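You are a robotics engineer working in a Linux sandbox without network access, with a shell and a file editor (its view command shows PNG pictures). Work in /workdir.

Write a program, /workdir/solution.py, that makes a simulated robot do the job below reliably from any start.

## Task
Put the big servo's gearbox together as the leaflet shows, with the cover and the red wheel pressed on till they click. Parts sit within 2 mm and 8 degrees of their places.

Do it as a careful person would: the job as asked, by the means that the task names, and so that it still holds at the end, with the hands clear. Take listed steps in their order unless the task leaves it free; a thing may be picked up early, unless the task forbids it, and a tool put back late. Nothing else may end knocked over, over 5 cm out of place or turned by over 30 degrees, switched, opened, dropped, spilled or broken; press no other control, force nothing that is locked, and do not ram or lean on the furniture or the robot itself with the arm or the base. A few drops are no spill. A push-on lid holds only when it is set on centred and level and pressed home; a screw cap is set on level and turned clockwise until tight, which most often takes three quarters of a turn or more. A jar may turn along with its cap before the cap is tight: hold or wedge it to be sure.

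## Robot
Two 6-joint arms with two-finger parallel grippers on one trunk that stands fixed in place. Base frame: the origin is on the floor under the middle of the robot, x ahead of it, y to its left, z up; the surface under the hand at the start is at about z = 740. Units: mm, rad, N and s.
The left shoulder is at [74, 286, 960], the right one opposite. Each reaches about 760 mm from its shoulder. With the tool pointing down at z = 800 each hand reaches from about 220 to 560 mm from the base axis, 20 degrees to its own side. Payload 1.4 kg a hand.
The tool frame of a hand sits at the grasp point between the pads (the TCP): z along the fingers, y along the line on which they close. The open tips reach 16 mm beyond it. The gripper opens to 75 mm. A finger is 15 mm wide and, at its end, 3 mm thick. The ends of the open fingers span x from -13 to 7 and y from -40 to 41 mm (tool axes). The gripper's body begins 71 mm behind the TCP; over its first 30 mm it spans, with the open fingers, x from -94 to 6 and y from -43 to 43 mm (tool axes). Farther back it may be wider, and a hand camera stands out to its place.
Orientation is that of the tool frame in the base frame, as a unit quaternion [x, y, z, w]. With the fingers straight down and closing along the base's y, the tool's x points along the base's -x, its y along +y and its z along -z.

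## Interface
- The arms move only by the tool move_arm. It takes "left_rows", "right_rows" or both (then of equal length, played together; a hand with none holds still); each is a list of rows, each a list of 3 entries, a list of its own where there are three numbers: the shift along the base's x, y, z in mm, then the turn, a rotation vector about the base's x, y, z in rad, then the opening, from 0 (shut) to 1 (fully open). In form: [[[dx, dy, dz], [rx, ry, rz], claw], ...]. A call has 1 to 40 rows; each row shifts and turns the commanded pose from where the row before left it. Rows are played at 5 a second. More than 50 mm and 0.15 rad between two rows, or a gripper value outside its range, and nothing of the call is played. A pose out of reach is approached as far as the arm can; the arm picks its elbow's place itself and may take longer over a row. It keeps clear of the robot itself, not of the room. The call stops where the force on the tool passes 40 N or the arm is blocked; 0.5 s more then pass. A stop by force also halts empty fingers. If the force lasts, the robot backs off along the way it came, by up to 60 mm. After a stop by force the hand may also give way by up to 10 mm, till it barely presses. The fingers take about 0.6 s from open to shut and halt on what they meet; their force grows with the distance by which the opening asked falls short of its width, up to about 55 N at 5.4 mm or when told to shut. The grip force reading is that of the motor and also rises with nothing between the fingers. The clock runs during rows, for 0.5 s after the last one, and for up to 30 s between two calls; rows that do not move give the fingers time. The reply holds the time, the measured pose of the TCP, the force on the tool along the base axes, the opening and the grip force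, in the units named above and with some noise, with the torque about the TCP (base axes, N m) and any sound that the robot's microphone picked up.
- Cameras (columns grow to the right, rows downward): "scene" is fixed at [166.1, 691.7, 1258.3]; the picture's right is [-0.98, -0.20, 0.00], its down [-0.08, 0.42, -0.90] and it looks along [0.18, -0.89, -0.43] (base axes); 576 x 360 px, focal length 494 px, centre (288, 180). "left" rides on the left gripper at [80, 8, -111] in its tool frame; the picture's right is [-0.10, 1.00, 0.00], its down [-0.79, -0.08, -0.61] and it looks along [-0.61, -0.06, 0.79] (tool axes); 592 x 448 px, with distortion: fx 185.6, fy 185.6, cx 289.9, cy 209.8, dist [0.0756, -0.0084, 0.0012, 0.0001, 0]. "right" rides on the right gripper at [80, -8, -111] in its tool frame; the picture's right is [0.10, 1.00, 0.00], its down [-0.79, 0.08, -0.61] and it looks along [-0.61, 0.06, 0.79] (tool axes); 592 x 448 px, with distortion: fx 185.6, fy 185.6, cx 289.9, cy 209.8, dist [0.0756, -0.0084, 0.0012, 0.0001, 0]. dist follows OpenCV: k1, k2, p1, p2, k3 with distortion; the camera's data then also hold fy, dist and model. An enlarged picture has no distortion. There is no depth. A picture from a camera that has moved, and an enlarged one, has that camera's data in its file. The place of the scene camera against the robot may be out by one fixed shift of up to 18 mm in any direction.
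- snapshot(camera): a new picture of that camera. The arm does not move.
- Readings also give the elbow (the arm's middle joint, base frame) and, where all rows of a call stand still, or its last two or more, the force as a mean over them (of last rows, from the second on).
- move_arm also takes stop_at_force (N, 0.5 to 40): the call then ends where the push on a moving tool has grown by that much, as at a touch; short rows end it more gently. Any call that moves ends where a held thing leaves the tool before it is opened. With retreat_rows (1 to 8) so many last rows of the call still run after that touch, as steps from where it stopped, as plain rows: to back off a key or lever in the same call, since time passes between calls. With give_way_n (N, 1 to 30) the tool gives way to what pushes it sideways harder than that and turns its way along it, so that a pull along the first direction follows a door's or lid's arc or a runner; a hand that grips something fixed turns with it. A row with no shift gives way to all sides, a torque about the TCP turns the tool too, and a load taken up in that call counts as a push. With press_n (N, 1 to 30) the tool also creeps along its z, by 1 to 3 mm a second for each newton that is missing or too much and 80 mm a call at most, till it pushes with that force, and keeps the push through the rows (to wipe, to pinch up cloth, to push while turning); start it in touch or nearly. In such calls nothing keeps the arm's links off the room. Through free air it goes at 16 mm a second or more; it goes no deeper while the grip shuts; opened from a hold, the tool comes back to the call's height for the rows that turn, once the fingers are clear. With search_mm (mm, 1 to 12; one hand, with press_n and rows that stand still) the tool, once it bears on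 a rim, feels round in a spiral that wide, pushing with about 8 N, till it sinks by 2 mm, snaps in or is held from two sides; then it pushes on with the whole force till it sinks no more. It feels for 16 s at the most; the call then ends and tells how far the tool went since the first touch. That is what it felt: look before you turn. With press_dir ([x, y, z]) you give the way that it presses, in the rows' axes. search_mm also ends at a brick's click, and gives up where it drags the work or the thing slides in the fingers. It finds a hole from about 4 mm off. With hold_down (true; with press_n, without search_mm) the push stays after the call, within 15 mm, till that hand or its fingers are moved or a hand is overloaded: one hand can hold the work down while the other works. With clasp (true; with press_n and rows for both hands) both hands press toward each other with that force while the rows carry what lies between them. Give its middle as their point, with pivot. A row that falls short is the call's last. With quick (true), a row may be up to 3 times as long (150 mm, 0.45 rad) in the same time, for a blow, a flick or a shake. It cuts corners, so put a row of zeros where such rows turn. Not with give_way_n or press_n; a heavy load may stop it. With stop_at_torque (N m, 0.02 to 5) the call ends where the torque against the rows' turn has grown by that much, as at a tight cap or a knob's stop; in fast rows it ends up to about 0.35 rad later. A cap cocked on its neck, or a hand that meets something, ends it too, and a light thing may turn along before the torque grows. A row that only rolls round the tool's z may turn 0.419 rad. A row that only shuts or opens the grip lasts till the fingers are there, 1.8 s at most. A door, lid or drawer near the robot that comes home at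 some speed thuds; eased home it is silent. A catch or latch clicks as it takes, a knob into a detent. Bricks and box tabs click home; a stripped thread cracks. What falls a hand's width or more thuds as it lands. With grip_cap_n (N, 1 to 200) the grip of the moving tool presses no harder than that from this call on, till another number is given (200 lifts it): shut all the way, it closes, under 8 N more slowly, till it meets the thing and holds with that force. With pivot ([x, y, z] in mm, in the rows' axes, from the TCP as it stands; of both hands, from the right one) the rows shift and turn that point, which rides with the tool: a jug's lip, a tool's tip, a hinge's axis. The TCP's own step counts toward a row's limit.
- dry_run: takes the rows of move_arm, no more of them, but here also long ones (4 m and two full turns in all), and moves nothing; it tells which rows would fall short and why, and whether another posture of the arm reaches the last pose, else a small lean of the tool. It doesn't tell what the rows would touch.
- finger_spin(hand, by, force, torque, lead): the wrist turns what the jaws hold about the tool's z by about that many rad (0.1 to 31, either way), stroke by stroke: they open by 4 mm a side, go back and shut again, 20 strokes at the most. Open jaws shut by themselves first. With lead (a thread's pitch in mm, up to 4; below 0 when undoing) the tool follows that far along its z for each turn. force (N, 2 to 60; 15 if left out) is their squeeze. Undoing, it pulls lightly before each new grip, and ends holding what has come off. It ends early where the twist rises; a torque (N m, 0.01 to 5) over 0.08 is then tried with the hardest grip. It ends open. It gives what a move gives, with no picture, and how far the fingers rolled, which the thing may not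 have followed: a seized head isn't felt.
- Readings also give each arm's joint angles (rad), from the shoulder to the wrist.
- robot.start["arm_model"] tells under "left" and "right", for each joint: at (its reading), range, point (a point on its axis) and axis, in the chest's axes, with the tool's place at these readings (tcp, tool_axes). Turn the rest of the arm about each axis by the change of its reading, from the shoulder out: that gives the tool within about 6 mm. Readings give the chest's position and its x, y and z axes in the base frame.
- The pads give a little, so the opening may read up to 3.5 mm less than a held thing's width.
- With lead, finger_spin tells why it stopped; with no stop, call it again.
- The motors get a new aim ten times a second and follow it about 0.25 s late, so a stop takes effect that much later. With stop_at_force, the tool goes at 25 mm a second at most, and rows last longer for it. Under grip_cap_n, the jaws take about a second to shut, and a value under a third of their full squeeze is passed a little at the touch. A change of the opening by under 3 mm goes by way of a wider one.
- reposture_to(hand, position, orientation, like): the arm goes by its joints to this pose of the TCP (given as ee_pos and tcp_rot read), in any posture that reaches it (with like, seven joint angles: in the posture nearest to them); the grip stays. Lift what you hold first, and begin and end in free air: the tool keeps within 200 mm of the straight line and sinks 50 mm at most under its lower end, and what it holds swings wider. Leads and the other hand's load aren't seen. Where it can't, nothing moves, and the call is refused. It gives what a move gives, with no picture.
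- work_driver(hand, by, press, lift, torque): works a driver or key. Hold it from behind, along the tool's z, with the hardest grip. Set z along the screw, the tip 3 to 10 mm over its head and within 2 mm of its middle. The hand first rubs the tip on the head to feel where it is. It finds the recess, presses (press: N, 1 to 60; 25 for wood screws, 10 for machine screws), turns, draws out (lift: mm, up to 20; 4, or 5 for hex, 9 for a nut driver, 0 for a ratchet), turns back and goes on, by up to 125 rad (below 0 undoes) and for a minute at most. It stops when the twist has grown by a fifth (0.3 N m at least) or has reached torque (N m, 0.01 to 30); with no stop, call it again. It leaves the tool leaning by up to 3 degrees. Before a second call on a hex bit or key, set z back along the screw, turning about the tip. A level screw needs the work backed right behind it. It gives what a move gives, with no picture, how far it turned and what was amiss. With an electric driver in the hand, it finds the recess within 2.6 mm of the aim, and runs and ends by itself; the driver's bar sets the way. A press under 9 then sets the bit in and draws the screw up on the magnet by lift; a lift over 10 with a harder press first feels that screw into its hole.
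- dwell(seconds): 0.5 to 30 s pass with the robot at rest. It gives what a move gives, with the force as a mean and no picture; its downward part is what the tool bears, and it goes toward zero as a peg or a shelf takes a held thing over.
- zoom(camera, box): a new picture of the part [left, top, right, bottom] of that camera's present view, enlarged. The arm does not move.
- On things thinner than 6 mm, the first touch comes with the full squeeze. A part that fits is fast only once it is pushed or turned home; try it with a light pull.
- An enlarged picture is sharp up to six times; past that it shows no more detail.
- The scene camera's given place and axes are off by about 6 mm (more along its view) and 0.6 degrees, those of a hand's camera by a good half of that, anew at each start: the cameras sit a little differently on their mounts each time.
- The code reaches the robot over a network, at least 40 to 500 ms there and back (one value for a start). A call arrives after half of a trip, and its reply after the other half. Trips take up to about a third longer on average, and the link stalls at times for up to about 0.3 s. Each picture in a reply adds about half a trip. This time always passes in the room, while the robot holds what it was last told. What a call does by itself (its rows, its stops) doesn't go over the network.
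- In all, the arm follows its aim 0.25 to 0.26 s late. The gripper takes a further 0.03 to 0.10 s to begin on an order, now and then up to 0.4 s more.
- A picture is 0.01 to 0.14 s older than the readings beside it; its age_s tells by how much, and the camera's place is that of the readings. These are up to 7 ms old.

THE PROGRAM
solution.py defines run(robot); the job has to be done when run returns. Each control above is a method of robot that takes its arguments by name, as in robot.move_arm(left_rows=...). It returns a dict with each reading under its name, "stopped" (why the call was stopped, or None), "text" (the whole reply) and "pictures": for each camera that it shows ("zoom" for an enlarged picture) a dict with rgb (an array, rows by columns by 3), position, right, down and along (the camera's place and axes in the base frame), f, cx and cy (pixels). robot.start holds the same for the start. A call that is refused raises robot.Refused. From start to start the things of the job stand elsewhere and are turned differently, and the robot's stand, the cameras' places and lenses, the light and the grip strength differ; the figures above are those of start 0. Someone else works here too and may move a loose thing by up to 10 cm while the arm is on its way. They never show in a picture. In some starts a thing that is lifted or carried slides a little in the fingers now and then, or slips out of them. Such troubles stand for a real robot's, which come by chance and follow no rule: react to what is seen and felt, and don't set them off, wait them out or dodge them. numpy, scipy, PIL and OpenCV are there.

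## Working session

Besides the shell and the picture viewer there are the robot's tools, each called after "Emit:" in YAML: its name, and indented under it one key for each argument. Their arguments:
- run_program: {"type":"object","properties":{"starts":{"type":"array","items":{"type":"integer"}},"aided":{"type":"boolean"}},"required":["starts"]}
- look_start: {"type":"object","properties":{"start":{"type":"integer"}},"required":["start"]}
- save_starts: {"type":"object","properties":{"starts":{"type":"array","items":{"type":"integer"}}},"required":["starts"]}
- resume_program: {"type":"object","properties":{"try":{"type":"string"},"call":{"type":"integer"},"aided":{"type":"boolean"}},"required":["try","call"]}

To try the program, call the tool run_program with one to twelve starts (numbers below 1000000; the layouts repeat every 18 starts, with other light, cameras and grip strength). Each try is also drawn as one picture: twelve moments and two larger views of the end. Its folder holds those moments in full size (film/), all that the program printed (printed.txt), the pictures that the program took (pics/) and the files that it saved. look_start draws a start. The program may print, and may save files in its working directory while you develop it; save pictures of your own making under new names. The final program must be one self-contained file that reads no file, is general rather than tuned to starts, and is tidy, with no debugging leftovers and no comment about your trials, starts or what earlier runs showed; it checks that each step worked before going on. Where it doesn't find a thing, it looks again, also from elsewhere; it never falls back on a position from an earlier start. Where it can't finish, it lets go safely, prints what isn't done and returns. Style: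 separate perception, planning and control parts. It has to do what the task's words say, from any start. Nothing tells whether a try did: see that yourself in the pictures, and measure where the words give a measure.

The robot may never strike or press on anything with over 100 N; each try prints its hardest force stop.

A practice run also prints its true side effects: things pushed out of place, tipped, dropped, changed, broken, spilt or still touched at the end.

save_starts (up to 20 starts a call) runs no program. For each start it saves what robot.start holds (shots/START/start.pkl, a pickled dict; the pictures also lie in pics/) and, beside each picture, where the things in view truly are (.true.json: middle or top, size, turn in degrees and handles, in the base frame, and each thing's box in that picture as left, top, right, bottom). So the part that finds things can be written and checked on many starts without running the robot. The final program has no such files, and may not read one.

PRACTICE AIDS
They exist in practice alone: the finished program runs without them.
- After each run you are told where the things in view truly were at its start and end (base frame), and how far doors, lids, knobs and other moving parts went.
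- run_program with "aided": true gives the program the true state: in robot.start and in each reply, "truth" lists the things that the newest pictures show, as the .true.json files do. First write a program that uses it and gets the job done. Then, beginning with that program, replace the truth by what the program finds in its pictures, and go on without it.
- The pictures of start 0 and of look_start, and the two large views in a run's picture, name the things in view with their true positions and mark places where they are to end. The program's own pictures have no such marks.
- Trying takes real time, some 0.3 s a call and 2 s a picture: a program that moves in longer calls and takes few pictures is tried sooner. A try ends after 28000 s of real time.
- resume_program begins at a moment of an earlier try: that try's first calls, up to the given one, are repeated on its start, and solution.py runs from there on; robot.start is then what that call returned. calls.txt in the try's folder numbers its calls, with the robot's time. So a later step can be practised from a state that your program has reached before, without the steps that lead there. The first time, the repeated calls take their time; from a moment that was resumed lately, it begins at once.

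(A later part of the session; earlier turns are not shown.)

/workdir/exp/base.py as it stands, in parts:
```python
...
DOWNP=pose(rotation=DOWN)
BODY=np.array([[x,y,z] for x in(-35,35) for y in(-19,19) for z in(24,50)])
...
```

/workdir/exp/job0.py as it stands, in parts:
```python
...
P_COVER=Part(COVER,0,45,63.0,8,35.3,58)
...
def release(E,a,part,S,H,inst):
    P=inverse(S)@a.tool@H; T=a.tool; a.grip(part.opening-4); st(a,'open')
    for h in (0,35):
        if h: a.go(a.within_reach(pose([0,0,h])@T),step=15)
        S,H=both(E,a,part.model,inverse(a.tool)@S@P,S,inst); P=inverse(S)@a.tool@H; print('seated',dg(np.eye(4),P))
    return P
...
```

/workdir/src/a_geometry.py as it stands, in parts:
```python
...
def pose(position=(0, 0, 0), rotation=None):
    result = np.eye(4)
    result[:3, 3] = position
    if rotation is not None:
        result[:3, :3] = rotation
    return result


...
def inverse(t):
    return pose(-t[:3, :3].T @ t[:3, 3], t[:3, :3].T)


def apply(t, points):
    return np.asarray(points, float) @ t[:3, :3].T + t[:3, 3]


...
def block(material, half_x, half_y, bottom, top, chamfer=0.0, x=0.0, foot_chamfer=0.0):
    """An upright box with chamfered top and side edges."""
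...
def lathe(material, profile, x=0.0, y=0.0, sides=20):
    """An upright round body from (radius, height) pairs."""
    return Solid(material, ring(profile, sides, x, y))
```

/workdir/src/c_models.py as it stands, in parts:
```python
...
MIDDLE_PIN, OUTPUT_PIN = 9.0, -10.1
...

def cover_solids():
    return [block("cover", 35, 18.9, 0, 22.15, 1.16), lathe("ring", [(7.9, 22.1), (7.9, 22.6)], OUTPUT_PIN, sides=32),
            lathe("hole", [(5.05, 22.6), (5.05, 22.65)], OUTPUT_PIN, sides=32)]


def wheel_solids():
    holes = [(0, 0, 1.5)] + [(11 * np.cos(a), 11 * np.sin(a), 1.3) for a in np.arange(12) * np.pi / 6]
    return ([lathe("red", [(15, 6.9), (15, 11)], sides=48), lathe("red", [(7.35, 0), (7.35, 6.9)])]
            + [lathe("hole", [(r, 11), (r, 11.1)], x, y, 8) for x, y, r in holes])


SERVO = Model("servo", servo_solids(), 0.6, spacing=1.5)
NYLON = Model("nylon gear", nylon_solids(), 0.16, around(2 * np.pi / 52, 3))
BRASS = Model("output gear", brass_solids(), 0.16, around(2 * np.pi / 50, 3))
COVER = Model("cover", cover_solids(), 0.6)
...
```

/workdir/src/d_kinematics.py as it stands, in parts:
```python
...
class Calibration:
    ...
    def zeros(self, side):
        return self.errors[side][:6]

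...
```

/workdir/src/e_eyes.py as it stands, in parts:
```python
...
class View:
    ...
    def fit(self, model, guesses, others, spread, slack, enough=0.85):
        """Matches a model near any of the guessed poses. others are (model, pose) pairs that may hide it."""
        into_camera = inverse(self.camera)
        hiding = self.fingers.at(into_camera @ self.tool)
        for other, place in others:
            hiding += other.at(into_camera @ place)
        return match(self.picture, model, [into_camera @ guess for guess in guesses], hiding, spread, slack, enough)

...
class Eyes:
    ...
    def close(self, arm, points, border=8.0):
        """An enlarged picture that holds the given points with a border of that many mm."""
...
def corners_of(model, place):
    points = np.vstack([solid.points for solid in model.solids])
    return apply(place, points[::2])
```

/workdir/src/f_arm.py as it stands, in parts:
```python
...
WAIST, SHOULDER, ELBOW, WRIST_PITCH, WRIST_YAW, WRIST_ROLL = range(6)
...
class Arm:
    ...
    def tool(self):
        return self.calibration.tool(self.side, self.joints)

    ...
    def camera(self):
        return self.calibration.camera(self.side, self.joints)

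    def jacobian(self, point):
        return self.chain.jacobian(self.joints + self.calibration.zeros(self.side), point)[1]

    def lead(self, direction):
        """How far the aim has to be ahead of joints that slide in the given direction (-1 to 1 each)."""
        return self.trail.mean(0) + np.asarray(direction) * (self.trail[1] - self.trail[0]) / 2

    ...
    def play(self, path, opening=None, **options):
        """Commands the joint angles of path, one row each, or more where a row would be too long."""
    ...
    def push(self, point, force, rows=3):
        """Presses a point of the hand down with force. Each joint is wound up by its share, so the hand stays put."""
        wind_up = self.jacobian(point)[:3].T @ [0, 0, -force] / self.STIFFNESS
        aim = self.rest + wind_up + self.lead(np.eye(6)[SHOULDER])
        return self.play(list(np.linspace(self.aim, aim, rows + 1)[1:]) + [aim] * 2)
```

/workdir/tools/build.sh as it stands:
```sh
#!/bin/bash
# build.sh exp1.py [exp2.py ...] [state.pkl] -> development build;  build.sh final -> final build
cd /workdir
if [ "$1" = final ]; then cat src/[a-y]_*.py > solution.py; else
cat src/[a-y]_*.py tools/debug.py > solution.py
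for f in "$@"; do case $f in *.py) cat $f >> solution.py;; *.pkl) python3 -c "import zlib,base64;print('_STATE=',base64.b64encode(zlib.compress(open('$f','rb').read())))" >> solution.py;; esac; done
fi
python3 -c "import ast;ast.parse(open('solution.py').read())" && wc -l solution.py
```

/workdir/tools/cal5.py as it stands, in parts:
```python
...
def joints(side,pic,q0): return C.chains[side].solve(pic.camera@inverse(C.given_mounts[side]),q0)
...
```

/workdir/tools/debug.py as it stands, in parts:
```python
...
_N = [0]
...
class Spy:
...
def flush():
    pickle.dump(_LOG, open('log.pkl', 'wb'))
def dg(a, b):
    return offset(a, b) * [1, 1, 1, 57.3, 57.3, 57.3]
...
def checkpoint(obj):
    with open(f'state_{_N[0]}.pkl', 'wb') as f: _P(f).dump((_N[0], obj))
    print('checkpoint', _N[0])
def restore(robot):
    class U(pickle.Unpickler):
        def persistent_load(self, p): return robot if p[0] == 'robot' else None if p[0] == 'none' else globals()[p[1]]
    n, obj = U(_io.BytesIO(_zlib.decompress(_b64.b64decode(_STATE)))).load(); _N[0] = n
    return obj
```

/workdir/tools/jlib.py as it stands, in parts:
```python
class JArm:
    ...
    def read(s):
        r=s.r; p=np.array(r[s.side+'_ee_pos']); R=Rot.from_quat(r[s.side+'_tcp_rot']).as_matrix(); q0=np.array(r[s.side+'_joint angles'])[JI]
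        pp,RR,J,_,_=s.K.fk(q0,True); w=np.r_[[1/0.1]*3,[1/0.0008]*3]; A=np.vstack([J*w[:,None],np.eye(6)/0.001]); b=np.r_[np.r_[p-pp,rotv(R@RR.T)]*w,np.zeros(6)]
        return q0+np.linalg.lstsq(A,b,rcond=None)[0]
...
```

```bash
cd /workdir && cat runs/021_start0/printed.txt | head -120; ls runs runs/021_start0; cat tools/ov.py tools/dev.py tools/show.py tools/truths.py
```

```text
[[ -6.   -28.38 -24.55 -14.28 -13.   -18.35]
 [  7.18  24.8   13.48  19.84  13.    18.19]]
high #179 rel [ 0.14  0.1  96.98] rot [-0.38  0.15 -0.25] u [-10.33  22.07  -9.12   1.25  -6.14 -13.96] F -0.8 held [  0.13  -0.04 -22.13   0.95  -0.02]
mid #181 rel [-0.16 -0.22 76.2 ] rot [-0.1  -0.11 -0.38] u [ -4.36  23.58  17.6  -15.81  -3.81  -0.12] F 1.0 held [  0.18  -0.07 -22.16   1.02   0.01]
low #183 rel [-0.71  0.27 65.52] rot [0.06 0.02 0.6 ] u [ -2.34  17.02  24.78 -19.12  -3.11   6.86] F 0.5 held [  0.3   -0.07 -22.33   0.7    0.11]
      off [ 0.    2.69  0.   -0.21  0.33 -0.36]
land #185 rel [ 0.77  1.65 58.93] rot [ 0.55 -0.43  0.68] u [-3.96 26.35 -6.08  2.29 -0.84 -4.06] F 0.4 held [  0.4   -0.06 -22.43   0.58   0.03]
      off [ 0.   -0.14  0.   -1.3   0.37 -0.41]
sink #187 rel [ 2.08  2.32 54.11] rot [ 0.48 -1.65  0.67] u [ -3.94  21.27  -3.37 -18.05  -0.24  -4.35] F 1.5 held [ -0.11   0.19 -21.89   0.86  -0.41]
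      off [ 0.   -0.43  0.   -2.64  0.05 -0.4 ]
sink #189 rel [ 1.75  2.05 54.33] rot [ 0.68 -1.97  0.42] u [ -3.9   34.24  -1.73 -19.9   -0.25  -4.32] F 2.4 held [ -0.33   0.11 -21.63   1.18  -0.04]
      off [ 0.   -0.36  0.   -2.36  0.2  -0.25]
sink #191 rel [ 1.69  1.99 54.37] rot [ 0.82 -2.04  0.37] u [ -3.17  34.49   0.35 -22.36  -0.05  -4.26] F 3.3 held [ -0.41   0.08 -21.55   1.18   0.18]
checkpoint 191
press 3 #193 F [-2.07  2.35  4.51] dq [-0.08  0.92 -1.22  1.26 -0.71 -0.13] rel [ 1.72  1.87 54.27  0.85 -2.14  0.38] held [ -0.6    0.1  -21.33   1.37   0.18] 37.2
press 6 #195 F [-2.86  3.15  6.82] dq [-0.2   4.72 -5.77  4.71 -1.66 -0.3 ] rel [ 1.79  1.79 54.54  1.09 -2.33  0.24] held [ -0.79   0.06 -21.12   1.53   0.43] 37.2
press 10 #197 F [ 0.15  0.31 11.45] dq [ 0.88  7.26 -8.51  4.26 -2.85  0.12] rel [ 1.86  1.71 54.59  1.07 -2.27  0.24] held [ -0.91   0.1  -20.96   1.74   0.39] 37.2
press 14 #199 F [-1.74  2.09 14.62] dq [ 1.44  9.   -8.27  3.33 -2.88 -0.09] rel [ 2.    1.67 54.82  1.12 -2.31  0.12] held [ -1.09   0.1  -20.78   1.95   0.53] 37.2
press 18 #201 F [-0.36  0.57 20.4 ] dq [  0.54  14.02 -15.53   7.78  -3.12   0.47] rel [ 2.04  1.59 55.17  1.25 -2.66 -0.09] held [ -1.3    0.08 -20.52   2.08   0.7 ] 37.2
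press 22 #203 F [ 0.35 -0.16 24.09] dq [  0.83  14.59 -13.96   5.91  -3.83   0.27] rel [ 2.24  1.46 55.29  1.47 -2.7  -0.26] held [ -1.62   0.07 -20.17   2.4    0.97] 37.2
press 26 #205 F [-0.77  0.83 26.57] dq [  0.18  16.67 -11.98   6.95  -4.07   0.16] rel [ 2.28  1.37 55.49  1.57 -2.67 -0.3 ] held [ -1.81   0.08 -19.98   2.29   1.22] 37.2
press 0 #207 F [ 0.68 -1.32  6.98] dq [ -0.69   6.53 -12.89   8.32   0.4   -0.13] rel [ 2.12  1.59 55.45  1.35 -2.62 -0.18] held [ -1.31   0.03 -20.53   2.07   0.85] 37.2
open #208 t 368 [378.38 -34.19 815.12] e [ -1.51   6.97 -12.79  11.09   1.01  -0.71] F [ 0.18 -0.54  0.05] w 54.0 0.0
   fit#209 cover share 0.60 n 248 moved [ 0.39 -1.81 -1.43  0.07  0.85 -1.94] 0.8s
seated [ 1.02  1.18 52.86  1.66 -1.71 -1.8 ]
   fit#211 cover share 0.60 n 205 moved [ 1.63 -0.45 -0.54  0.21  0.12  0.43] 0.7s
seated [ 0.66  1.35 53.09  1.76 -1.34 -1.26]
checkpoint 211
runs:
002_start0
003_start0
004_start0
005_start0
006_start0
006_start1
007_start0
007_start1
008_start0
009_start0
010_start0
011_start0
012_start0
013_start0
014_start0
015_start0
016_start0
017_start0
018_start0
019_start0
020_start0
021_start0

runs/021_start0:
calls.txt
film
film.png
log.pkl
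pics
printed.txt
solution.py
state_191.pkl
state_211.pkl
exec(open('/workdir/tools/dev.py').read())
R=Run(sys.argv[1]); cols=int(sys.argv[2]); sc=float(sys.argv[3])
calls=[int(c) for c in sys.argv[4:]] or list(R.files)
tile([R.overlay(c,sc) for c in calls],cols)
import glob,json,pickle,sys
for _f in sorted(glob.glob('/workdir/src/[a-y]_*.py')): exec(compile(open(_f).read(),_f,'exec'))
np.set_printoptions(precision=2,suppress=True,linewidth=220)
def loadpic(f):
    d=json.load(open(f[:-4]+'.json')); d['rgb']=cv2.imread(f)[:,:,::-1]; return Picture(d)
def draw(pic,items,s=2,crop=None):
    im=cv2.resize((255*(pic.rgb/255)**0.8).astype(np.uint8)[:,:,::-1],None,fx=s,fy=s,interpolation=cv2.INTER_CUBIC); U=[]
    for k,(S,T,O) in enumerate(items):
        E=Edges(pic,S,T,O); uv=E.seen(T)[0]; U.append(uv)
        for u in uv: cv2.circle(im,tuple(((u+.5)*s-.5).round().astype(int)),1,[(0,255,0),(255,0,255),(0,255,255)][k%3],-1)
    if crop:
        c=(np.vstack(U).mean(0)*s).astype(int); im=np.pad(im,((crop,crop),(crop,crop),(0,0)))[c[1]:c[1]+2*crop,c[0]:c[0]+2*crop]
    return im
def tile(ims,cols,out='/workdir/view/a.png'):
    h=max(i.shape[0] for i in ims); w=max(i.shape[1] for i in ims)
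    ims=[np.pad(i,((0,h-i.shape[0]),(0,w-i.shape[1]),(0,0))) for i in ims]; ims+=[ims[0]*0]*(-len(ims)%cols)
    cv2.imwrite(out,np.vstack([np.hstack(ims[i:i+cols]) for i in range(0,len(ims),cols)]))
def dpoints(E,S,S2,eye):
    dP=np.zeros((len(E),3))
    for o in np.unique(E.owner):
        m=E.owner==o; A,B=S[o],S2[o]
        if isinstance(A,Cog):
            a=A.outline(eye,1)[0]; b=B.outline(eye,1)[0]; k=np.linalg.norm(E.points[m][:,None]-a,axis=2).argmin(1); dP[m]=(b-a)[k]; continue
        if np.allclose(A.points,B.points): continue
        a=A.points[A.ends[:,0]]; b=A.points[A.ends[:,1]]; P=E.points[m][:,None]
        t=np.clip(((P-a)*(b-a)).sum(2)/((b-a)**2).sum(1),0,1); e=np.linalg.norm(a+t[...,None]*(b-a)-P,axis=2).argmin(1); t=t[np.arange(len(e)),e][:,None]
        D=B.points-A.points; dP[m]=D[A.ends[e,0]]*(1-t)+D[A.ends[e,1]]*t
    return dP
def bundle(make,G,free,views,its=8,reach=lambda i:3,sg=1.0,spread=(30,30,30,.1,.1,.1)):
    """views: dicts with pic, T, group (shared pose), arg, others, anchor"""
    G0=dict(G); groups=sorted({v['group'] for v in views}); n=len(free)
    for it in range(its):
        H=np.zeros((n+6*len(groups),)*2); b=np.zeros(len(H)); H[:n,:n]=np.eye(n)/sg**2; b[:n]=np.array([G0[k]-G[k] for k in free])/sg**2*0.1; st=[]; cache={}
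        for gi,g in enumerate(groups):
            v=[v for v in views if v['group']==g][0]; W=np.diag(1/np.square(v.get('spread',spread))); sl=slice(n+6*gi,n+6*gi+6); H[sl,sl]+=W; b[sl]+=W@offset(v['T'],v.setdefault('anchor',v['T']))
        for v in views:
            a=v.get('arg'); 
            if a not in cache: cache[a]=(make(G,a),[make({**G,k:G[k]+0.01},a) for k in free])
            S,Sd=cache[a]; T=v['T']; E=Edges(v['pic'],S,T,v.get('others',()),v.get('spacing',1.0)); L=reach(it); tg,nn,s=E.search(T,L)
            r=((tg-E.seen(T)[0])*nn).sum(1); Jp=E.jacobian(T,nn); J=np.zeros((len(E),len(H))); gi=groups.index(v['group']); J[:,n+6*gi:n+6*gi+6]=Jp
            for j in range(n): J[:,j]=(Jp[:,:3]*dpoints(E,S,Sd[j],inverse(T)[:3,3])).sum(1)/0.01
            sc=max(L/3,0.7); w=(s>2)/(1+(r/sc)**2)**2/sc**2*0.25; H+=J.T@(J*w[:,None]); b+=J.T@(w*r); st.append((np.median(np.abs(r[s>2])),np.mean((s>2)&(np.abs(r)<1.2))))
        d=np.linalg.solve(H,b)
        for k,x in zip(free,d): G[k]=float(G[k]+x)
        for v in views: gi=groups.index(v['group']); v['T']=nudged(v['T'],d[n+6*gi:n+6*gi+6])
    print({k:round(x,2) for k,x in G.items()}); print(np.array(st).T); return G
class Run:
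    def __init__(s,d):
        s.d=glob.glob(f'/workdir/runs/{d}*')[0]; s.L=pickle.load(open(s.d+'/log.pkl','rb'))
        f=sorted([x for x in glob.glob(s.d+'/pics/*.png') if not x.split('/')[-1].startswith('000_')],key=lambda x:int(x.split('/')[-1].split('_')[0]))
        calls=[e['call'] for e in s.L if e['kind'] in('zoom','snapshot')]
        s.files=dict(zip(calls,f[-len(calls):])); s.M=[e for e in s.L if e['kind']=='match']
    def pic(s,call): return loadpic(s.files[call])
    def replay(s,e): return s.pic(e['call']),[(solid_of(m,p),T) for m,p,T in e['others']]
    def overlay(s,call,sc=1.5,crop=None):
        items=[]
        for e in s.M:
            if e['call']==call and e['model']!='fingers': items.append((model_of(e['model']).solids,e['place'],s.replay(e)[1]))
        im=draw(s.pic(call),items,sc,crop if items else None); cv2.putText(im,str(call),(4,16),0,0.6,(0,255,255),1); return im
_SC={}
def solid_of(m,p):
    k=(m,p.tobytes())
    if k not in _SC: _SC[k]=Solid(m,p)
    return _SC[k]
def model_of(name):
    return [m for m in globals().values() if isinstance(m,Model) and m.name==name][0]
import sys,glob
exec(open('/workdir/tools/dev.py').read())
d=sys.argv[1]; cols=int(sys.argv[2]); sc=float(sys.argv[3]); ims=[]
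for n in sys.argv[4:]:
    for f in sorted(glob.glob(f'/workdir/runs/{d}*/pics/{n}*.png')):
        im=cv2.resize(cv2.imread(f),None,fx=sc,fy=sc,interpolation=cv2.INTER_AREA if sc<1 else cv2.INTER_CUBIC); cv2.putText(im,f.split('/')[-1][:-4],(4,14),0,0.5,(0,255,255),1); ims.append(im)
tile(ims,cols)
import pickle,json,glob,numpy as np
for s in range(18):
    d=pickle.load(open(f'shots/{s}/start.pkl','rb'))
    T={}
    for f in glob.glob(f'shots/{s}/pics/*.true.json'):
        for t in json.load(open(f))['things']: T[t['name']]=t
    print(s,'L',d['left_ee_pos'],'R',d['right_ee_pos'],'scene',d['pictures']['scene']['position'],d['pictures']['scene']['f'],d['pictures']['left']['f'],d['pictures']['left']['rgb'].shape)
    print('   ',*[f"{n}:{T[n]['centre']} {T[n]['yaw']} t{T[n]['tilt']};" for n in ['nylon gear','output gear','gear cover','servo wheel','leaflet'] if n in T], [n for n in T if n not in ['nylon gear','output gear','gear cover','servo wheel','leaflet','new propeller','spinner nut','cracked propeller']])
```

View /workdir/start0/pics/000_scene.png

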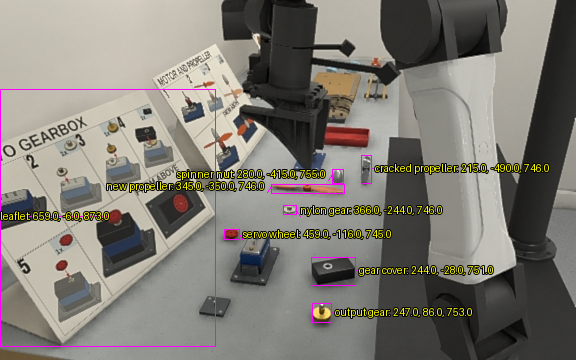

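```bash
cd /workdir && python3 - <<'E'
import re
s=open('src/c_models.py').read()
old=s[s.index('def cover_solids'):s.index('def wheel_solids')]
new='''def cover_solids():
    return [block("cover", 35, 18.6, 0, 21.72, 1.41, foot_chamfer=0.86),
            lathe("ring", [(7.95, 21.62), (7.95, 21.9)], OUTPUT_PIN, sides=32)]


'''
open('src/c_models.py','w').write(s.replace(old,new))
s=open('src/f_arm.py').read()
s+='''
    def wiggle(self, point, force, reach, angles):
        """Rocks the wrist to and fro along each of the angles while a point of the hand bears down with force."""
        middle = self.rest + self.jacobian(point)[:3].T @ [0, 0, -force] / self.STIFFNESS + self.lead(np.eye(6)[SHOULDER])
        lever = np.linalg.norm(self.jacobian(point)[:3, WRIST_PITCH])
        path = [middle]
        for angle in angles:
            way = np.zeros(6)
            way[[WRIST_PITCH, WRIST_YAW]] = np.cos(angle), np.sin(angle)
            swing = way * (self.FRICTION + reach / lever + 0.5 * force * lever / self.STIFFNESS)
            path += [middle + share * swing for share in (0.7, 1, -0.7, -1)]
        return self.play(path + [middle])
'''
open('src/f_arm.py','w').write(s)
E
cat > exp/e8.py <<'E'
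VERBOSE=0
def both(E,a,M,H,S=None,inst=()):
    C=E.calibration; S=C.servo if S is None else S
    v=E.close(a,np.vstack([corners_of(M,a.tool@H),apply(S,BODY)]),4)
    f=v.fit(SERVO,[S],[(M,a.tool@H)]+[(m,S@p) for m,p in inst],(3,3,3,.02,.02,.02),6); S=v.camera@f.place
    f=v.fit(M,[v.tool@H],[(SERVO,S)]+[(m,S@p) for m,p in inst],(2,2,2,.02,.02,.1),2,0.72); H=inverse(v.tool)@v.camera@f.place
    return S,H
def run(robot):
    robot=Spy(robot)
    try:
        C,E,A,S,H=restore(robot); a=A['left']; inst=[(NYLON,pose([MIDDLE_PIN,0,52.2])),(BRASS,pose([OUTPUT_PIN,0,51]))]
        q0=a.joints.copy()
        def look(tag):
            nonlocal S,H
            S,H=both(E,a,COVER,H,S,inst); rel=inverse(S)@a.tool@H
            print(tag,f'#{_N[0]}','F',a.force,'dq',(a.joints-q0)*1e3,'rel',dg(np.eye(4),rel),'hole',apply(rel,[OUTPUT_PIN,0,20])-[OUTPUT_PIN,0,20],'held',dg(DOWNP,H)[:5],a.width); return rel
        look('start'); look('start')
        for ang in (0,1.57,0.8,-0.8):
            a.wiggle((a.tool@H)[:3,3],2.5,2.0,[ang]*2); rel=look('wiggle')
            if rel[2,3]<51: break
        a.rest=a.joints
        for F in (3,6,10,14,18,22,26,0):
            a.push((a.tool@H)[:3,3],F,1); look(f'press {F}')
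        release(E,a,P_COVER,S,H,inst)
        checkpoint((C,E,A))
    finally: flush()
E
tools/build.sh exp/base.py exp/job0.py exp/e8.py runs/021_start0/state_191.pkl
```

```text
1029 solution.py
```

Emit:
resume_program:
  try: "021_start0"
  call: 191
  aided: true

```text
start 0: the program ran to its end; ended at 390 s after 30 calls; force stops 0; side effects: none; picture: runs/022_start0/film.png
truly, at the start (base frame, mm): nylon gear middle [366.0, -244.0, 746.0], turned -35.0 degrees; output gear middle [247.0, 86.0, 753.0], turned -68.0 degrees; gear cover middle [244.0, -28.0, 751.0], turned 28.0 degrees; servo wheel middle [459.0, -116.0, 745.0], turned -132.0 degrees; new propeller middle [345.0, -350.0, 746.0], turned 0.0 degrees; spinner nut middle [280.0, -415.0, 755.0], turned -90.0 degrees; cracked propeller middle [215.0, -490.0, 746.0], turned -90.0 degrees; leaflet middle [659.0, -6.0, 873.0], turned -103.0 degrees
truly, at the end (base frame, mm): output gear middle [385.0, -40.0, 806.0], turned -94.0 degrees; gear cover middle [385.0, -30.0, 798.0], turned -90.0 degrees; servo wheel middle [459.0, -116.0, 745.0], turned -132.0 degrees; spinner nut middle [280.0, -415.0, 755.0], turned -90.0 degrees; new propeller middle [345.0, -350.0, 746.0], turned 0.0 degrees; cracked propeller middle [215.0, -490.0, 746.0], turned -90.0 degrees; leaflet middle [659.0, -6.0, 873.0], turned -103.0 degrees; scrap tray middle [335.0, -695.0, 752.0], turned -90.0 degrees; leaflet middle [634.0, -520.0, 873.0], turned -90.0 degrees
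4] dq [-0.47  4.36 -7.19  6.27 -0.58  0.04] rel [ 2.94  1.76 56.42  0.84 -2.41  0.47] hole [ 2.11  1.39 55.97] held [ -1.7    0.2  -19.46   2.23   0.04] 37.2
wiggle #197 F [-0.9  1.4  4.2] dq [ 0.14  4.06 -6.99  6.94  0.    0.1 ] rel [ 2.88  1.95 56.21  0.79 -2.27  0.45] hole [ 2.1   1.59 55.79] held [ -1.45   0.17 -19.72   2.02  -0.14] 37.2
wiggle #199 F [-0.1  1.   5.6] dq [ 1.41  4.35 -7.85  5.1  -0.35  0.28] rel [ 2.48  1.55 56.1   0.87 -2.05  0.67] hole [ 1.77  1.12 55.72] held [ -1.55   0.21 -19.65   2.     0.01] 37.2
wiggle #201 F [-1.7  1.5  4.4] dq [ 0.69  4.88 -8.59  6.08  0.79  0.35] rel [ 2.92  1.42 56.65  0.98 -2.53  0.38] hole [ 2.04  1.01 56.18] held [ -1.9    0.19 -19.23   2.35   0.28] 37.2
press 3 #203 F [-2.23  2.38  4.68] dq [ 2.82  5.11 -8.97  6.69  0.36  0.71] rel [ 2.79  1.4  56.5   1.01 -2.54  0.52] hole [ 1.91  0.95 56.03] held [ -1.86   0.2  -19.28   2.33   0.28] 37.2
press 6 #205 F [-0.05  0.54  7.04] dq [  3.49   7.7  -11.94   7.18  -0.93   0.61] rel [ 2.83  1.53 56.44  1.   -2.33  0.49] hole [ 2.03  1.09 56.01] held [ -1.86   0.2  -19.3    2.26   0.28] 37.2
press 10 #207 F [-0.85  1.3  10.69] dq [ 3.37  8.06 -8.71  4.12 -1.8   0.61] rel [ 2.69  1.53 56.49  0.96 -2.34  0.46] hole [ 1.88  1.12 56.06] held [ -1.75   0.21 -19.39   2.24   0.24] 37.2
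press 14 #209 F [-2.13  2.45 14.38] dq [  2.46  10.9  -13.11   6.88  -2.47   0.97] rel [ 2.4   1.5  56.28  0.86 -2.34  0.52] hole [ 1.59  1.11 55.85] held [ -1.66   0.17 -19.5    2.08   0.21] 37.2
press 18 #211 F [-0.46  0.59 18.49] dq [  2.66  13.02 -14.32   6.39  -2.65   0.68] rel [ 2.22  1.48 56.01  0.88 -2.18  0.59] hole [ 1.47  1.06 55.61] held [ -1.58   0.14 -19.62   1.9    0.2 ] 37.2
press 22 #213 F [ 0.41  0.27 22.79] dq [  1.89  14.15 -14.08   5.33  -2.97   0.75] rel [ 2.12  1.25 55.97  0.72 -2.21  0.7 ] hole [ 1.36  0.87 55.57] held [ -1.61   0.25 -19.53   2.04  -0.02] 37.2
press 26 #215 F [-0.75  2.06 26.55] dq [  3.72  16.37 -14.17   2.74  -2.96   1.  ] rel [ 1.91  0.53 55.84  0.62 -2.07  0.66] hole [ 1.2   0.2  55.46] held [ -1.57   0.23 -19.58   2.01  -0.03] 37.2
press 0 #217 F [-1.59  1.71  4.44] dq [  2.81  10.68 -20.98  11.91   1.69   1.18] rel [ 1.94  0.35 56.36  0.69 -2.18  0.63] hole [ 1.19 -0.   55.96] held [ -1.62   0.25 -19.51   2.15  -0.07] 37.2
open #218 t 385 [378.24 -36.07 815.17] e [ -2.43   8.81 -12.55   7.5    2.14  -3.16] F [-1.88  2.36 -0.14] w 54.1 0.0
seated [ 1.22 -0.08 48.89  0.2  -1.54 -0.4 ]
seated [ 0.72  0.04 48.22 -0.01 -1.13 -0.32]
checkpoint 221
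```

```bash
cd /workdir && head -8 runs/022_start0/printed.txt; python3 tools/ov.py 022 2 1.4 193 201 217 221
```

```text
start #192 F [-3.1  1.8  3.3] dq [ 0.08 -2.02  3.57 -1.65  0.35  0.03] rel [ 2.8   1.91 56.11  0.57 -2.33  0.47] hole [ 1.99  1.63 55.69] held [ -1.39   0.19 -19.8    1.96  -0.26] 37.2
start #193 F [-3.1  1.8  3.3] dq [ 0.08 -2.11  4.06 -2.24  0.34  0.03] rel [ 2.85  1.89 56.17  0.64 -1.98  0.47] hole [ 2.16  1.58 55.81] held [ -1.4    0.17 -19.83   1.83  -0.17] 37.2
wiggle #195 F [-0.7  1.8  4.4] dq [-0.47  4.36 -7.19  6.27 -0.58  0.04] rel [ 2.94  1.76 56.42  0.84 -2.41  0.47] hole [ 2.11  1.39 55.97] held [ -1.7    0.2  -19.46   2.23   0.04] 37.2
wiggle #197 F [-0.9  1.4  4.2] dq [ 0.14  4.06 -6.99  6.94  0.    0.1 ] rel [ 2.88  1.95 56.21  0.79 -2.27  0.45] hole [ 2.1   1.59 55.79] held [ -1.45   0.17 -19.72   2.02  -0.14] 37.2
wiggle #199 F [-0.1  1.   5.6] dq [ 1.41  4.35 -7.85  5.1  -0.35  0.28] rel [ 2.48  1.55 56.1   0.87 -2.05  0.67] hole [ 1.77  1.12 55.72] held [ -1.55   0.21 -19.65   2.     0.01] 37.2
wiggle #201 F [-1.7  1.5  4.4] dq [ 0.69  4.88 -8.59  6.08  0.79  0.35] rel [ 2.92  1.42 56.65  0.98 -2.53  0.38] hole [ 2.04  1.01 56.18] held [ -1.9    0.19 -19.23   2.35   0.28] 37.2
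press 3 #203 F [-2.23  2.38  4.68] dq [ 2.82  5.11 -8.97  6.69  0.36  0.71] rel [ 2.79  1.4  56.5   1.01 -2.54  0.52] hole [ 1.91  0.95 56.03] held [ -1.86   0.2  -19.28   2.33   0.28] 37.2
press 6 #205 F [-0.05  0.54  7.04] dq [  3.49   7.7  -11.94   7.18  -0.93   0.61] rel [ 2.83  1.53 56.44  1.   -2.33  0.49] hole [ 2.03  1.09 56.01] held [ -1.86   0.2  -19.3    2.26   0.28] 37.2
```

View /workdir/view/a.png

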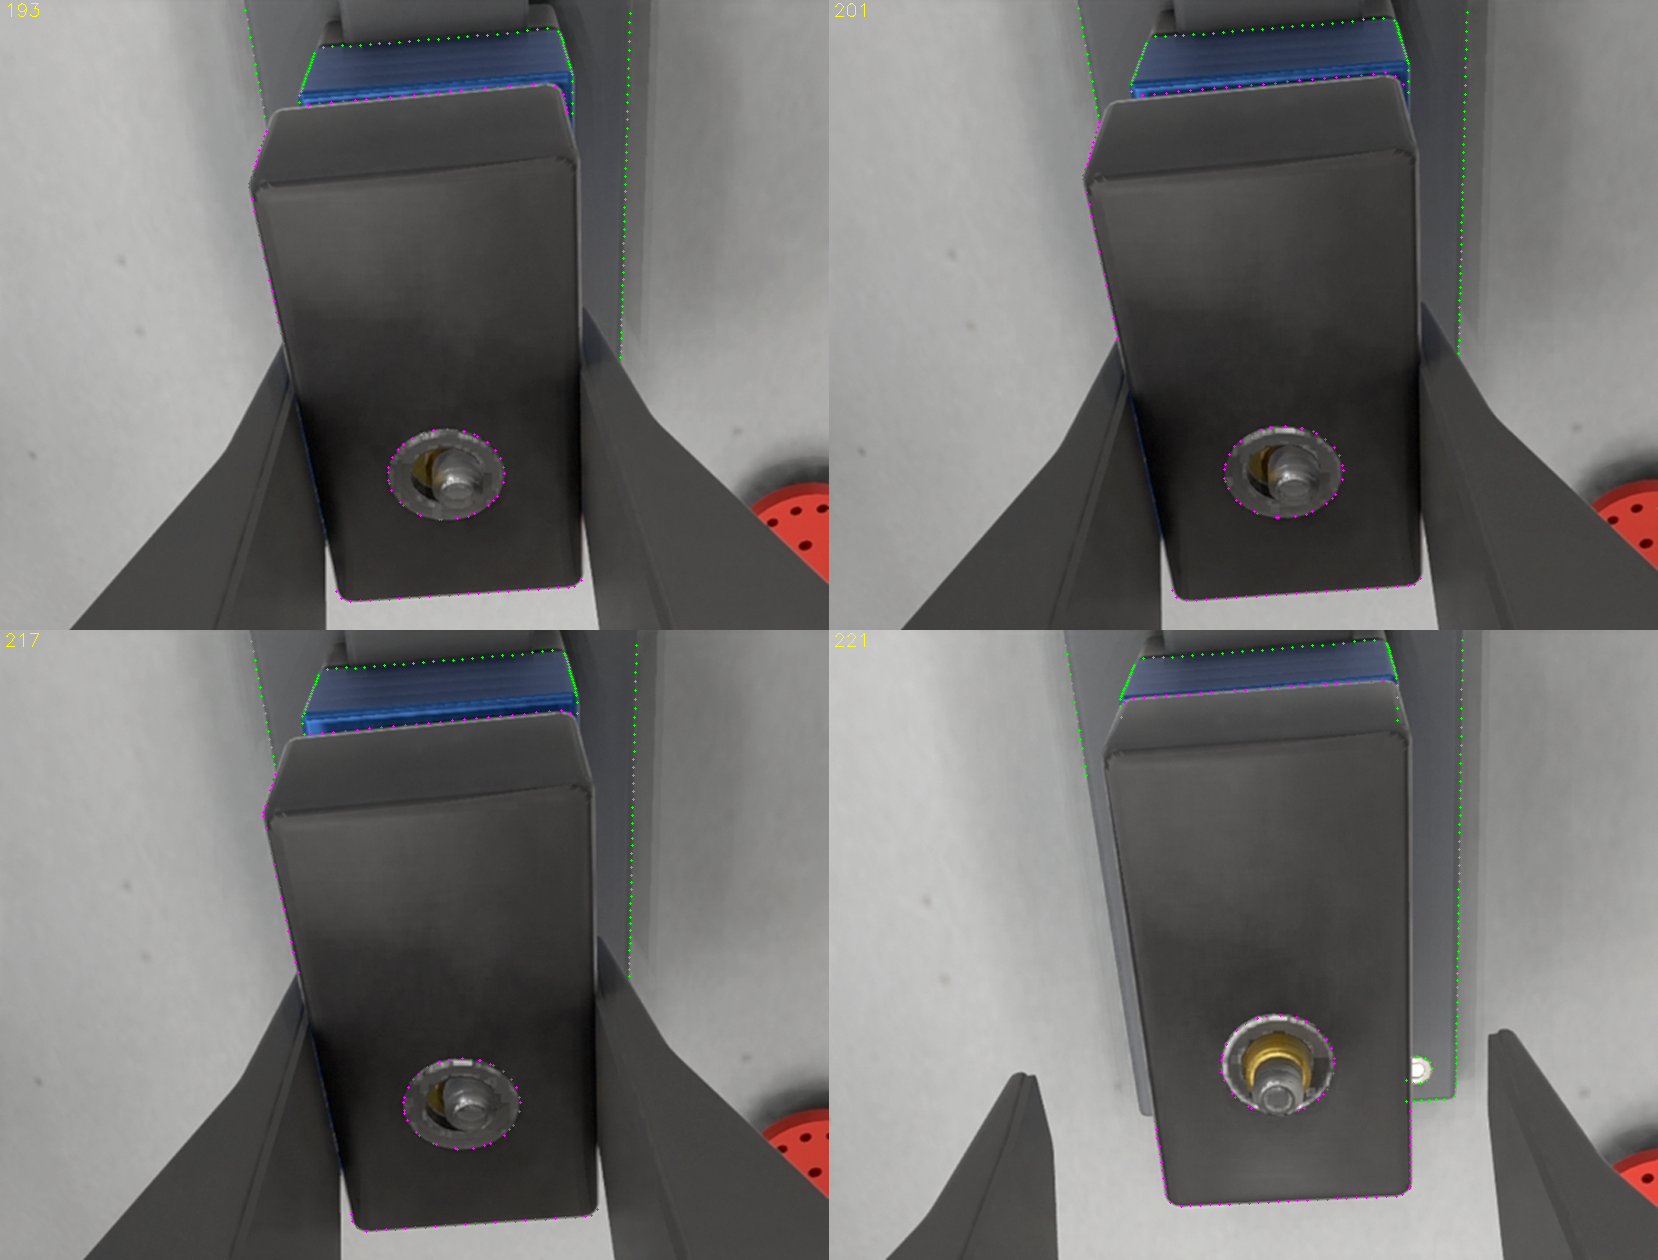

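```bash
cd /workdir && python3 - <<'E'
s=open('src/f_arm.py').read()
s=s[:s.index('    def wiggle')]
s+='''    def wiggle(self, point, force, shove, angles):
        """Shoves a point of the hand to and fro along each of the angles while it bears down with force."""
        wind_up = self.jacobian(point)[:3].T / self.STIFFNESS[:, None]
        middle = self.rest + wind_up @ [0, 0, -force] + self.lead(np.eye(6)[SHOULDER])
        path = [middle]
        for angle in angles:
            swing = wind_up @ [shove * np.cos(angle), shove * np.sin(angle), 0]
            path += [middle + share * swing for share in (0.6, 1, 1, 0, -0.6, -1, -1, 0)]
        return self.play(path + [middle])
'''
open('src/f_arm.py','w').write(s)
s=open('exp/e8.py').read()
s=s.replace("look('start'); look('start')","look('start')")
s=s.replace("""        for ang in (0,1.57,0.8,-0.8):
            a.wiggle((a.tool@H)[:3,3],2.5,2.0,[ang]*2); rel=look('wiggle')""","""        for ang,sh in ((0,4),(1.57,4),(0,6),(1.57,6),(0.8,8),(-0.8,8)):
            a.wiggle((a.tool@H)[:3,3],1.5,sh,[ang]); rel=look('wiggle')""").replace("<51","<54.5")
open('exp/e8.py','w').write(s)
E
tools/build.sh exp/base.py exp/job0.py exp/e8.py runs/021_start0/state_191.pkl
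```

```text
1027 solution.py
```

Emit:
resume_program:
  try: "021_start0"
  call: 191
  aided: true

```text
start 0: the program ran to its end; ended at 389 s after 29 calls; force stops 0; side effects: none; picture: runs/023_start0/film.png
truly, at the start (base frame, mm): nylon gear middle [366.0, -244.0, 746.0], turned -35.0 degrees; output gear middle [247.0, 86.0, 753.0], turned -68.0 degrees; gear cover middle [244.0, -28.0, 751.0], turned 28.0 degrees; servo wheel middle [459.0, -116.0, 745.0], turned -132.0 degrees; new propeller middle [345.0, -350.0, 746.0], turned 0.0 degrees; spinner nut middle [280.0, -415.0, 755.0], turned -90.0 degrees; cracked propeller middle [215.0, -490.0, 746.0], turned -90.0 degrees; leaflet middle [659.0, -6.0, 873.0], turned -103.0 degrees
truly, at the end (base frame, mm): output gear middle [385.0, -40.0, 806.0], turned -92.0 degrees; gear cover middle [385.0, -30.0, 797.0], turned -89.0 degrees; servo wheel middle [459.0, -116.0, 745.0], turned -132.0 degrees; spinner nut middle [280.0, -415.0, 755.0], turned -90.0 degrees; new propeller middle [345.0, -350.0, 746.0], turned 0.0 degrees; cracked propeller middle [215.0, -490.0, 746.0], turned -90.0 degrees; leaflet middle [659.0, -6.0, 873.0], turned -103.0 degrees; scrap tray middle [335.0, -695.0, 752.0], turned -90.0 degrees; leaflet middle [634.0, -520.0, 873.0], turned -90.0 degrees
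55   0.2  -19.63   2.07   0.01] 37.1
wiggle #196 F [-1.   1.   2.7] dq [  0.43   8.47 -16.26  12.52   0.65  -1.03] rel [ 2.91  1.28 56.82  1.06 -3.28  0.31] hole [ 1.79  0.85 56.21] held [ -2.13   0.24 -18.97   2.57   0.28] 37.1
wiggle #198 F [0.4 0.5 1.3] dq [  0.89  11.26 -16.19  10.17  -7.14   2.45] rel [ 0.91  2.68 54.7   1.21 -2.72  0.81] hole [-0.03  2.11 54.2 ] held [ -1.51   0.21 -19.66   1.98  -0.02] 37.1
wiggle #200 F [0.2 0.  0.4] dq [  0.48  12.55 -12.73  -1.56  -3.3    2.55] rel [ 0.63  0.83 52.84  0.89 -2.57  0.66] hole [-0.26  0.4  52.36] held [ -1.66   0.21 -19.47   2.24   0.07] 37.1
press 3 #202 F [0.09 0.92 2.38] dq [  1.72  15.32 -11.34  -6.45  -2.4    2.13] rel [ 1.79  0.4  53.14  1.15 -3.44 -0.12] hole [ 0.61  0.02 52.49] held [ -2.82   0.12 -18.2    3.15   0.86] 37.1
press 6 #204 F [0.74 0.75 4.64] dq [  2.06  21.21 -10.57 -10.    -3.29  -6.33] rel [ 0.75  0.05 48.46  0.69 -2.77  0.36] hole [-0.21 -0.25 47.94] held [ -1.23   0.16 -20.     1.76  -0.  ] 37.1
press 10 #206 F [-1.46  2.43  8.92] dq [  2.8   21.24  -7.85 -11.89  -3.29  -5.66] rel [ 0.59  0.01 48.15  0.63 -2.75  0.45] hole [-0.36 -0.29 47.64] held [ -1.16   0.16 -20.08   1.56  -0.12] 37.1
press 14 #208 F [-1.66  2.68 12.77] dq [  2.6   23.59  -8.45 -12.46  -3.7   -5.07] rel [ 0.58  0.02 48.14  0.64 -2.67  0.45] hole [-0.34 -0.28 47.64] held [ -1.13   0.15 -20.1    1.49  -0.09] 37.1
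press 18 #210 F [-1.79  2.49 16.72] dq [  2.48  25.16  -9.58 -11.93  -3.91  -5.46] rel [ 0.52  0.05 48.15  0.54 -2.87  0.42] hole [-0.46 -0.21 47.61] held [ -1.15   0.16 -20.09   1.44  -0.11] 37.1
press 22 #212 F [-3.02  4.68 20.86] dq [  3.02  30.42 -15.92  -7.92  -4.3   -5.19] rel [ 0.51  0.06 48.08  0.64 -2.86  0.43] hole [-0.48 -0.25 47.55] held [ -1.13   0.13 -20.09   1.4   -0.08] 37.1
   #213 text: heard: snap
press 26 #214 F [-1.94  3.61 25.07] dq [  3.57  36.61 -22.84  -1.86  -3.74  -5.75] rel [ 0.84  0.09 47.52  0.24 -1.97  0.26] hole [ 0.16 -0.04 47.16] held [ -0.81   0.27 -19.93  -0.48  -0.84] 37.2
press 0 #216 F [-3.99  4.43  1.69] dq [  2.18  27.88 -21.31   3.1    0.82  -6.31] rel [ 0.73  0.11 47.35  0.08 -1.62  0.33] hole [ 0.17  0.02 47.05] held [ -0.68   0.3  -20.13  -1.14  -1.11] 37.2
open #217 t 384 [374.76 -36.33 807.88] e [ 0.09 17.48 -9.51 15.27 -5.02 -8.22] F [ 0.23 -0.11 -0.33] w 54.3 0.0
   fit#218 servo share 0.64 n 160 moved [ 0.63 -1.67  0.75 -0.35 -0.35  0.07] 1.0s
seated [ 0.84  0.01 47.33  0.13 -1.06  0.14]
seated [ 0.68 -0.05 46.88  0.17 -0.92  0.46]
checkpoint 220
```

```bash
cd /workdir && cat runs/023_start0/printed.txt
```

```text
start #192 F [-3.1  1.8  3.3] dq [ 0.31 -0.7   2.18 -1.45  0.02  0.26] rel [ 2.6   1.9  56.03  0.56 -2.76  0.48] hole [ 1.65  1.61 55.52] held [ -1.39   0.18 -19.8    1.98  -0.23] 37.2
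wiggle #194 F [-3.6  3.5  3. ] dq [ -0.15   8.93 -17.32  12.54  -4.15  -0.99] rel [ 1.34  1.89 56.03  1.   -2.79  0.54] hole [ 0.38  1.45 55.51] held [ -1.55   0.2  -19.63   2.07   0.01] 37.1
wiggle #196 F [-1.   1.   2.7] dq [  0.43   8.47 -16.26  12.52   0.65  -1.03] rel [ 2.91  1.28 56.82  1.06 -3.28  0.31] hole [ 1.79  0.85 56.21] held [ -2.13   0.24 -18.97   2.57   0.28] 37.1
wiggle #198 F [0.4 0.5 1.3] dq [  0.89  11.26 -16.19  10.17  -7.14   2.45] rel [ 0.91  2.68 54.7   1.21 -2.72  0.81] hole [-0.03  2.11 54.2 ] held [ -1.51   0.21 -19.66   1.98  -0.02] 37.1
wiggle #200 F [0.2 0.  0.4] dq [  0.48  12.55 -12.73  -1.56  -3.3    2.55] rel [ 0.63  0.83 52.84  0.89 -2.57  0.66] hole [-0.26  0.4  52.36] held [ -1.66   0.21 -19.47   2.24   0.07] 37.1
press 3 #202 F [0.09 0.92 2.38] dq [  1.72  15.32 -11.34  -6.45  -2.4    2.13] rel [ 1.79  0.4  53.14  1.15 -3.44 -0.12] hole [ 0.61  0.02 52.49] held [ -2.82   0.12 -18.2    3.15   0.86] 37.1
press 6 #204 F [0.74 0.75 4.64] dq [  2.06  21.21 -10.57 -10.    -3.29  -6.33] rel [ 0.75  0.05 48.46  0.69 -2.77  0.36] hole [-0.21 -0.25 47.94] held [ -1.23   0.16 -20.     1.76  -0.  ] 37.1
press 10 #206 F [-1.46  2.43  8.92] dq [  2.8   21.24  -7.85 -11.89  -3.29  -5.66] rel [ 0.59  0.01 48.15  0.63 -2.75  0.45] hole [-0.36 -0.29 47.64] held [ -1.16   0.16 -20.08   1.56  -0.12] 37.1
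press 14 #208 F [-1.66  2.68 12.77] dq [  2.6   23.59  -8.45 -12.46  -3.7   -5.07] rel [ 0.58  0.02 48.14  0.64 -2.67  0.45] hole [-0.34 -0.28 47.64] held [ -1.13   0.15 -20.1    1.49  -0.09] 37.1
press 18 #210 F [-1.79  2.49 16.72] dq [  2.48  25.16  -9.58 -11.93  -3.91  -5.46] rel [ 0.52  0.05 48.15  0.54 -2.87  0.42] hole [-0.46 -0.21 47.61] held [ -1.15   0.16 -20.09   1.44  -0.11] 37.1
press 22 #212 F [-3.02  4.68 20.86] dq [  3.02  30.42 -15.92  -7.92  -4.3   -5.19] rel [ 0.51  0.06 48.08  0.64 -2.86  0.43] hole [-0.48 -0.25 47.55] held [ -1.13   0.13 -20.09   1.4   -0.08] 37.1
   #213 text: heard: snap
press 26 #214 F [-1.94  3.61 25.07] dq [  3.57  36.61 -22.84  -1.86  -3.74  -5.75] rel [ 0.84  0.09 47.52  0.24 -1.97  0.26] hole [ 0.16 -0.04 47.16] held [ -0.81   0.27 -19.93  -0.48  -0.84] 37.2
press 0 #216 F [-3.99  4.43  1.69] dq [  2.18  27.88 -21.31   3.1    0.82  -6.31] rel [ 0.73  0.11 47.35  0.08 -1.62  0.33] hole [ 0.17  0.02 47.05] held [ -0.68   0.3  -20.13  -1.14  -1.11] 37.2
open #217 t 384 [374.76 -36.33 807.88] e [ 0.09 17.48 -9.51 15.27 -5.02 -8.22] F [ 0.23 -0.11 -0.33] w 54.3 0.0
   fit#218 servo share 0.64 n 160 moved [ 0.63 -1.67  0.75 -0.35 -0.35  0.07] 1.0s
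seated [ 0.84  0.01 47.33  0.13 -1.06  0.14]
seated [ 0.68 -0.05 46.88  0.17 -0.92  0.46]
checkpoint 220
```

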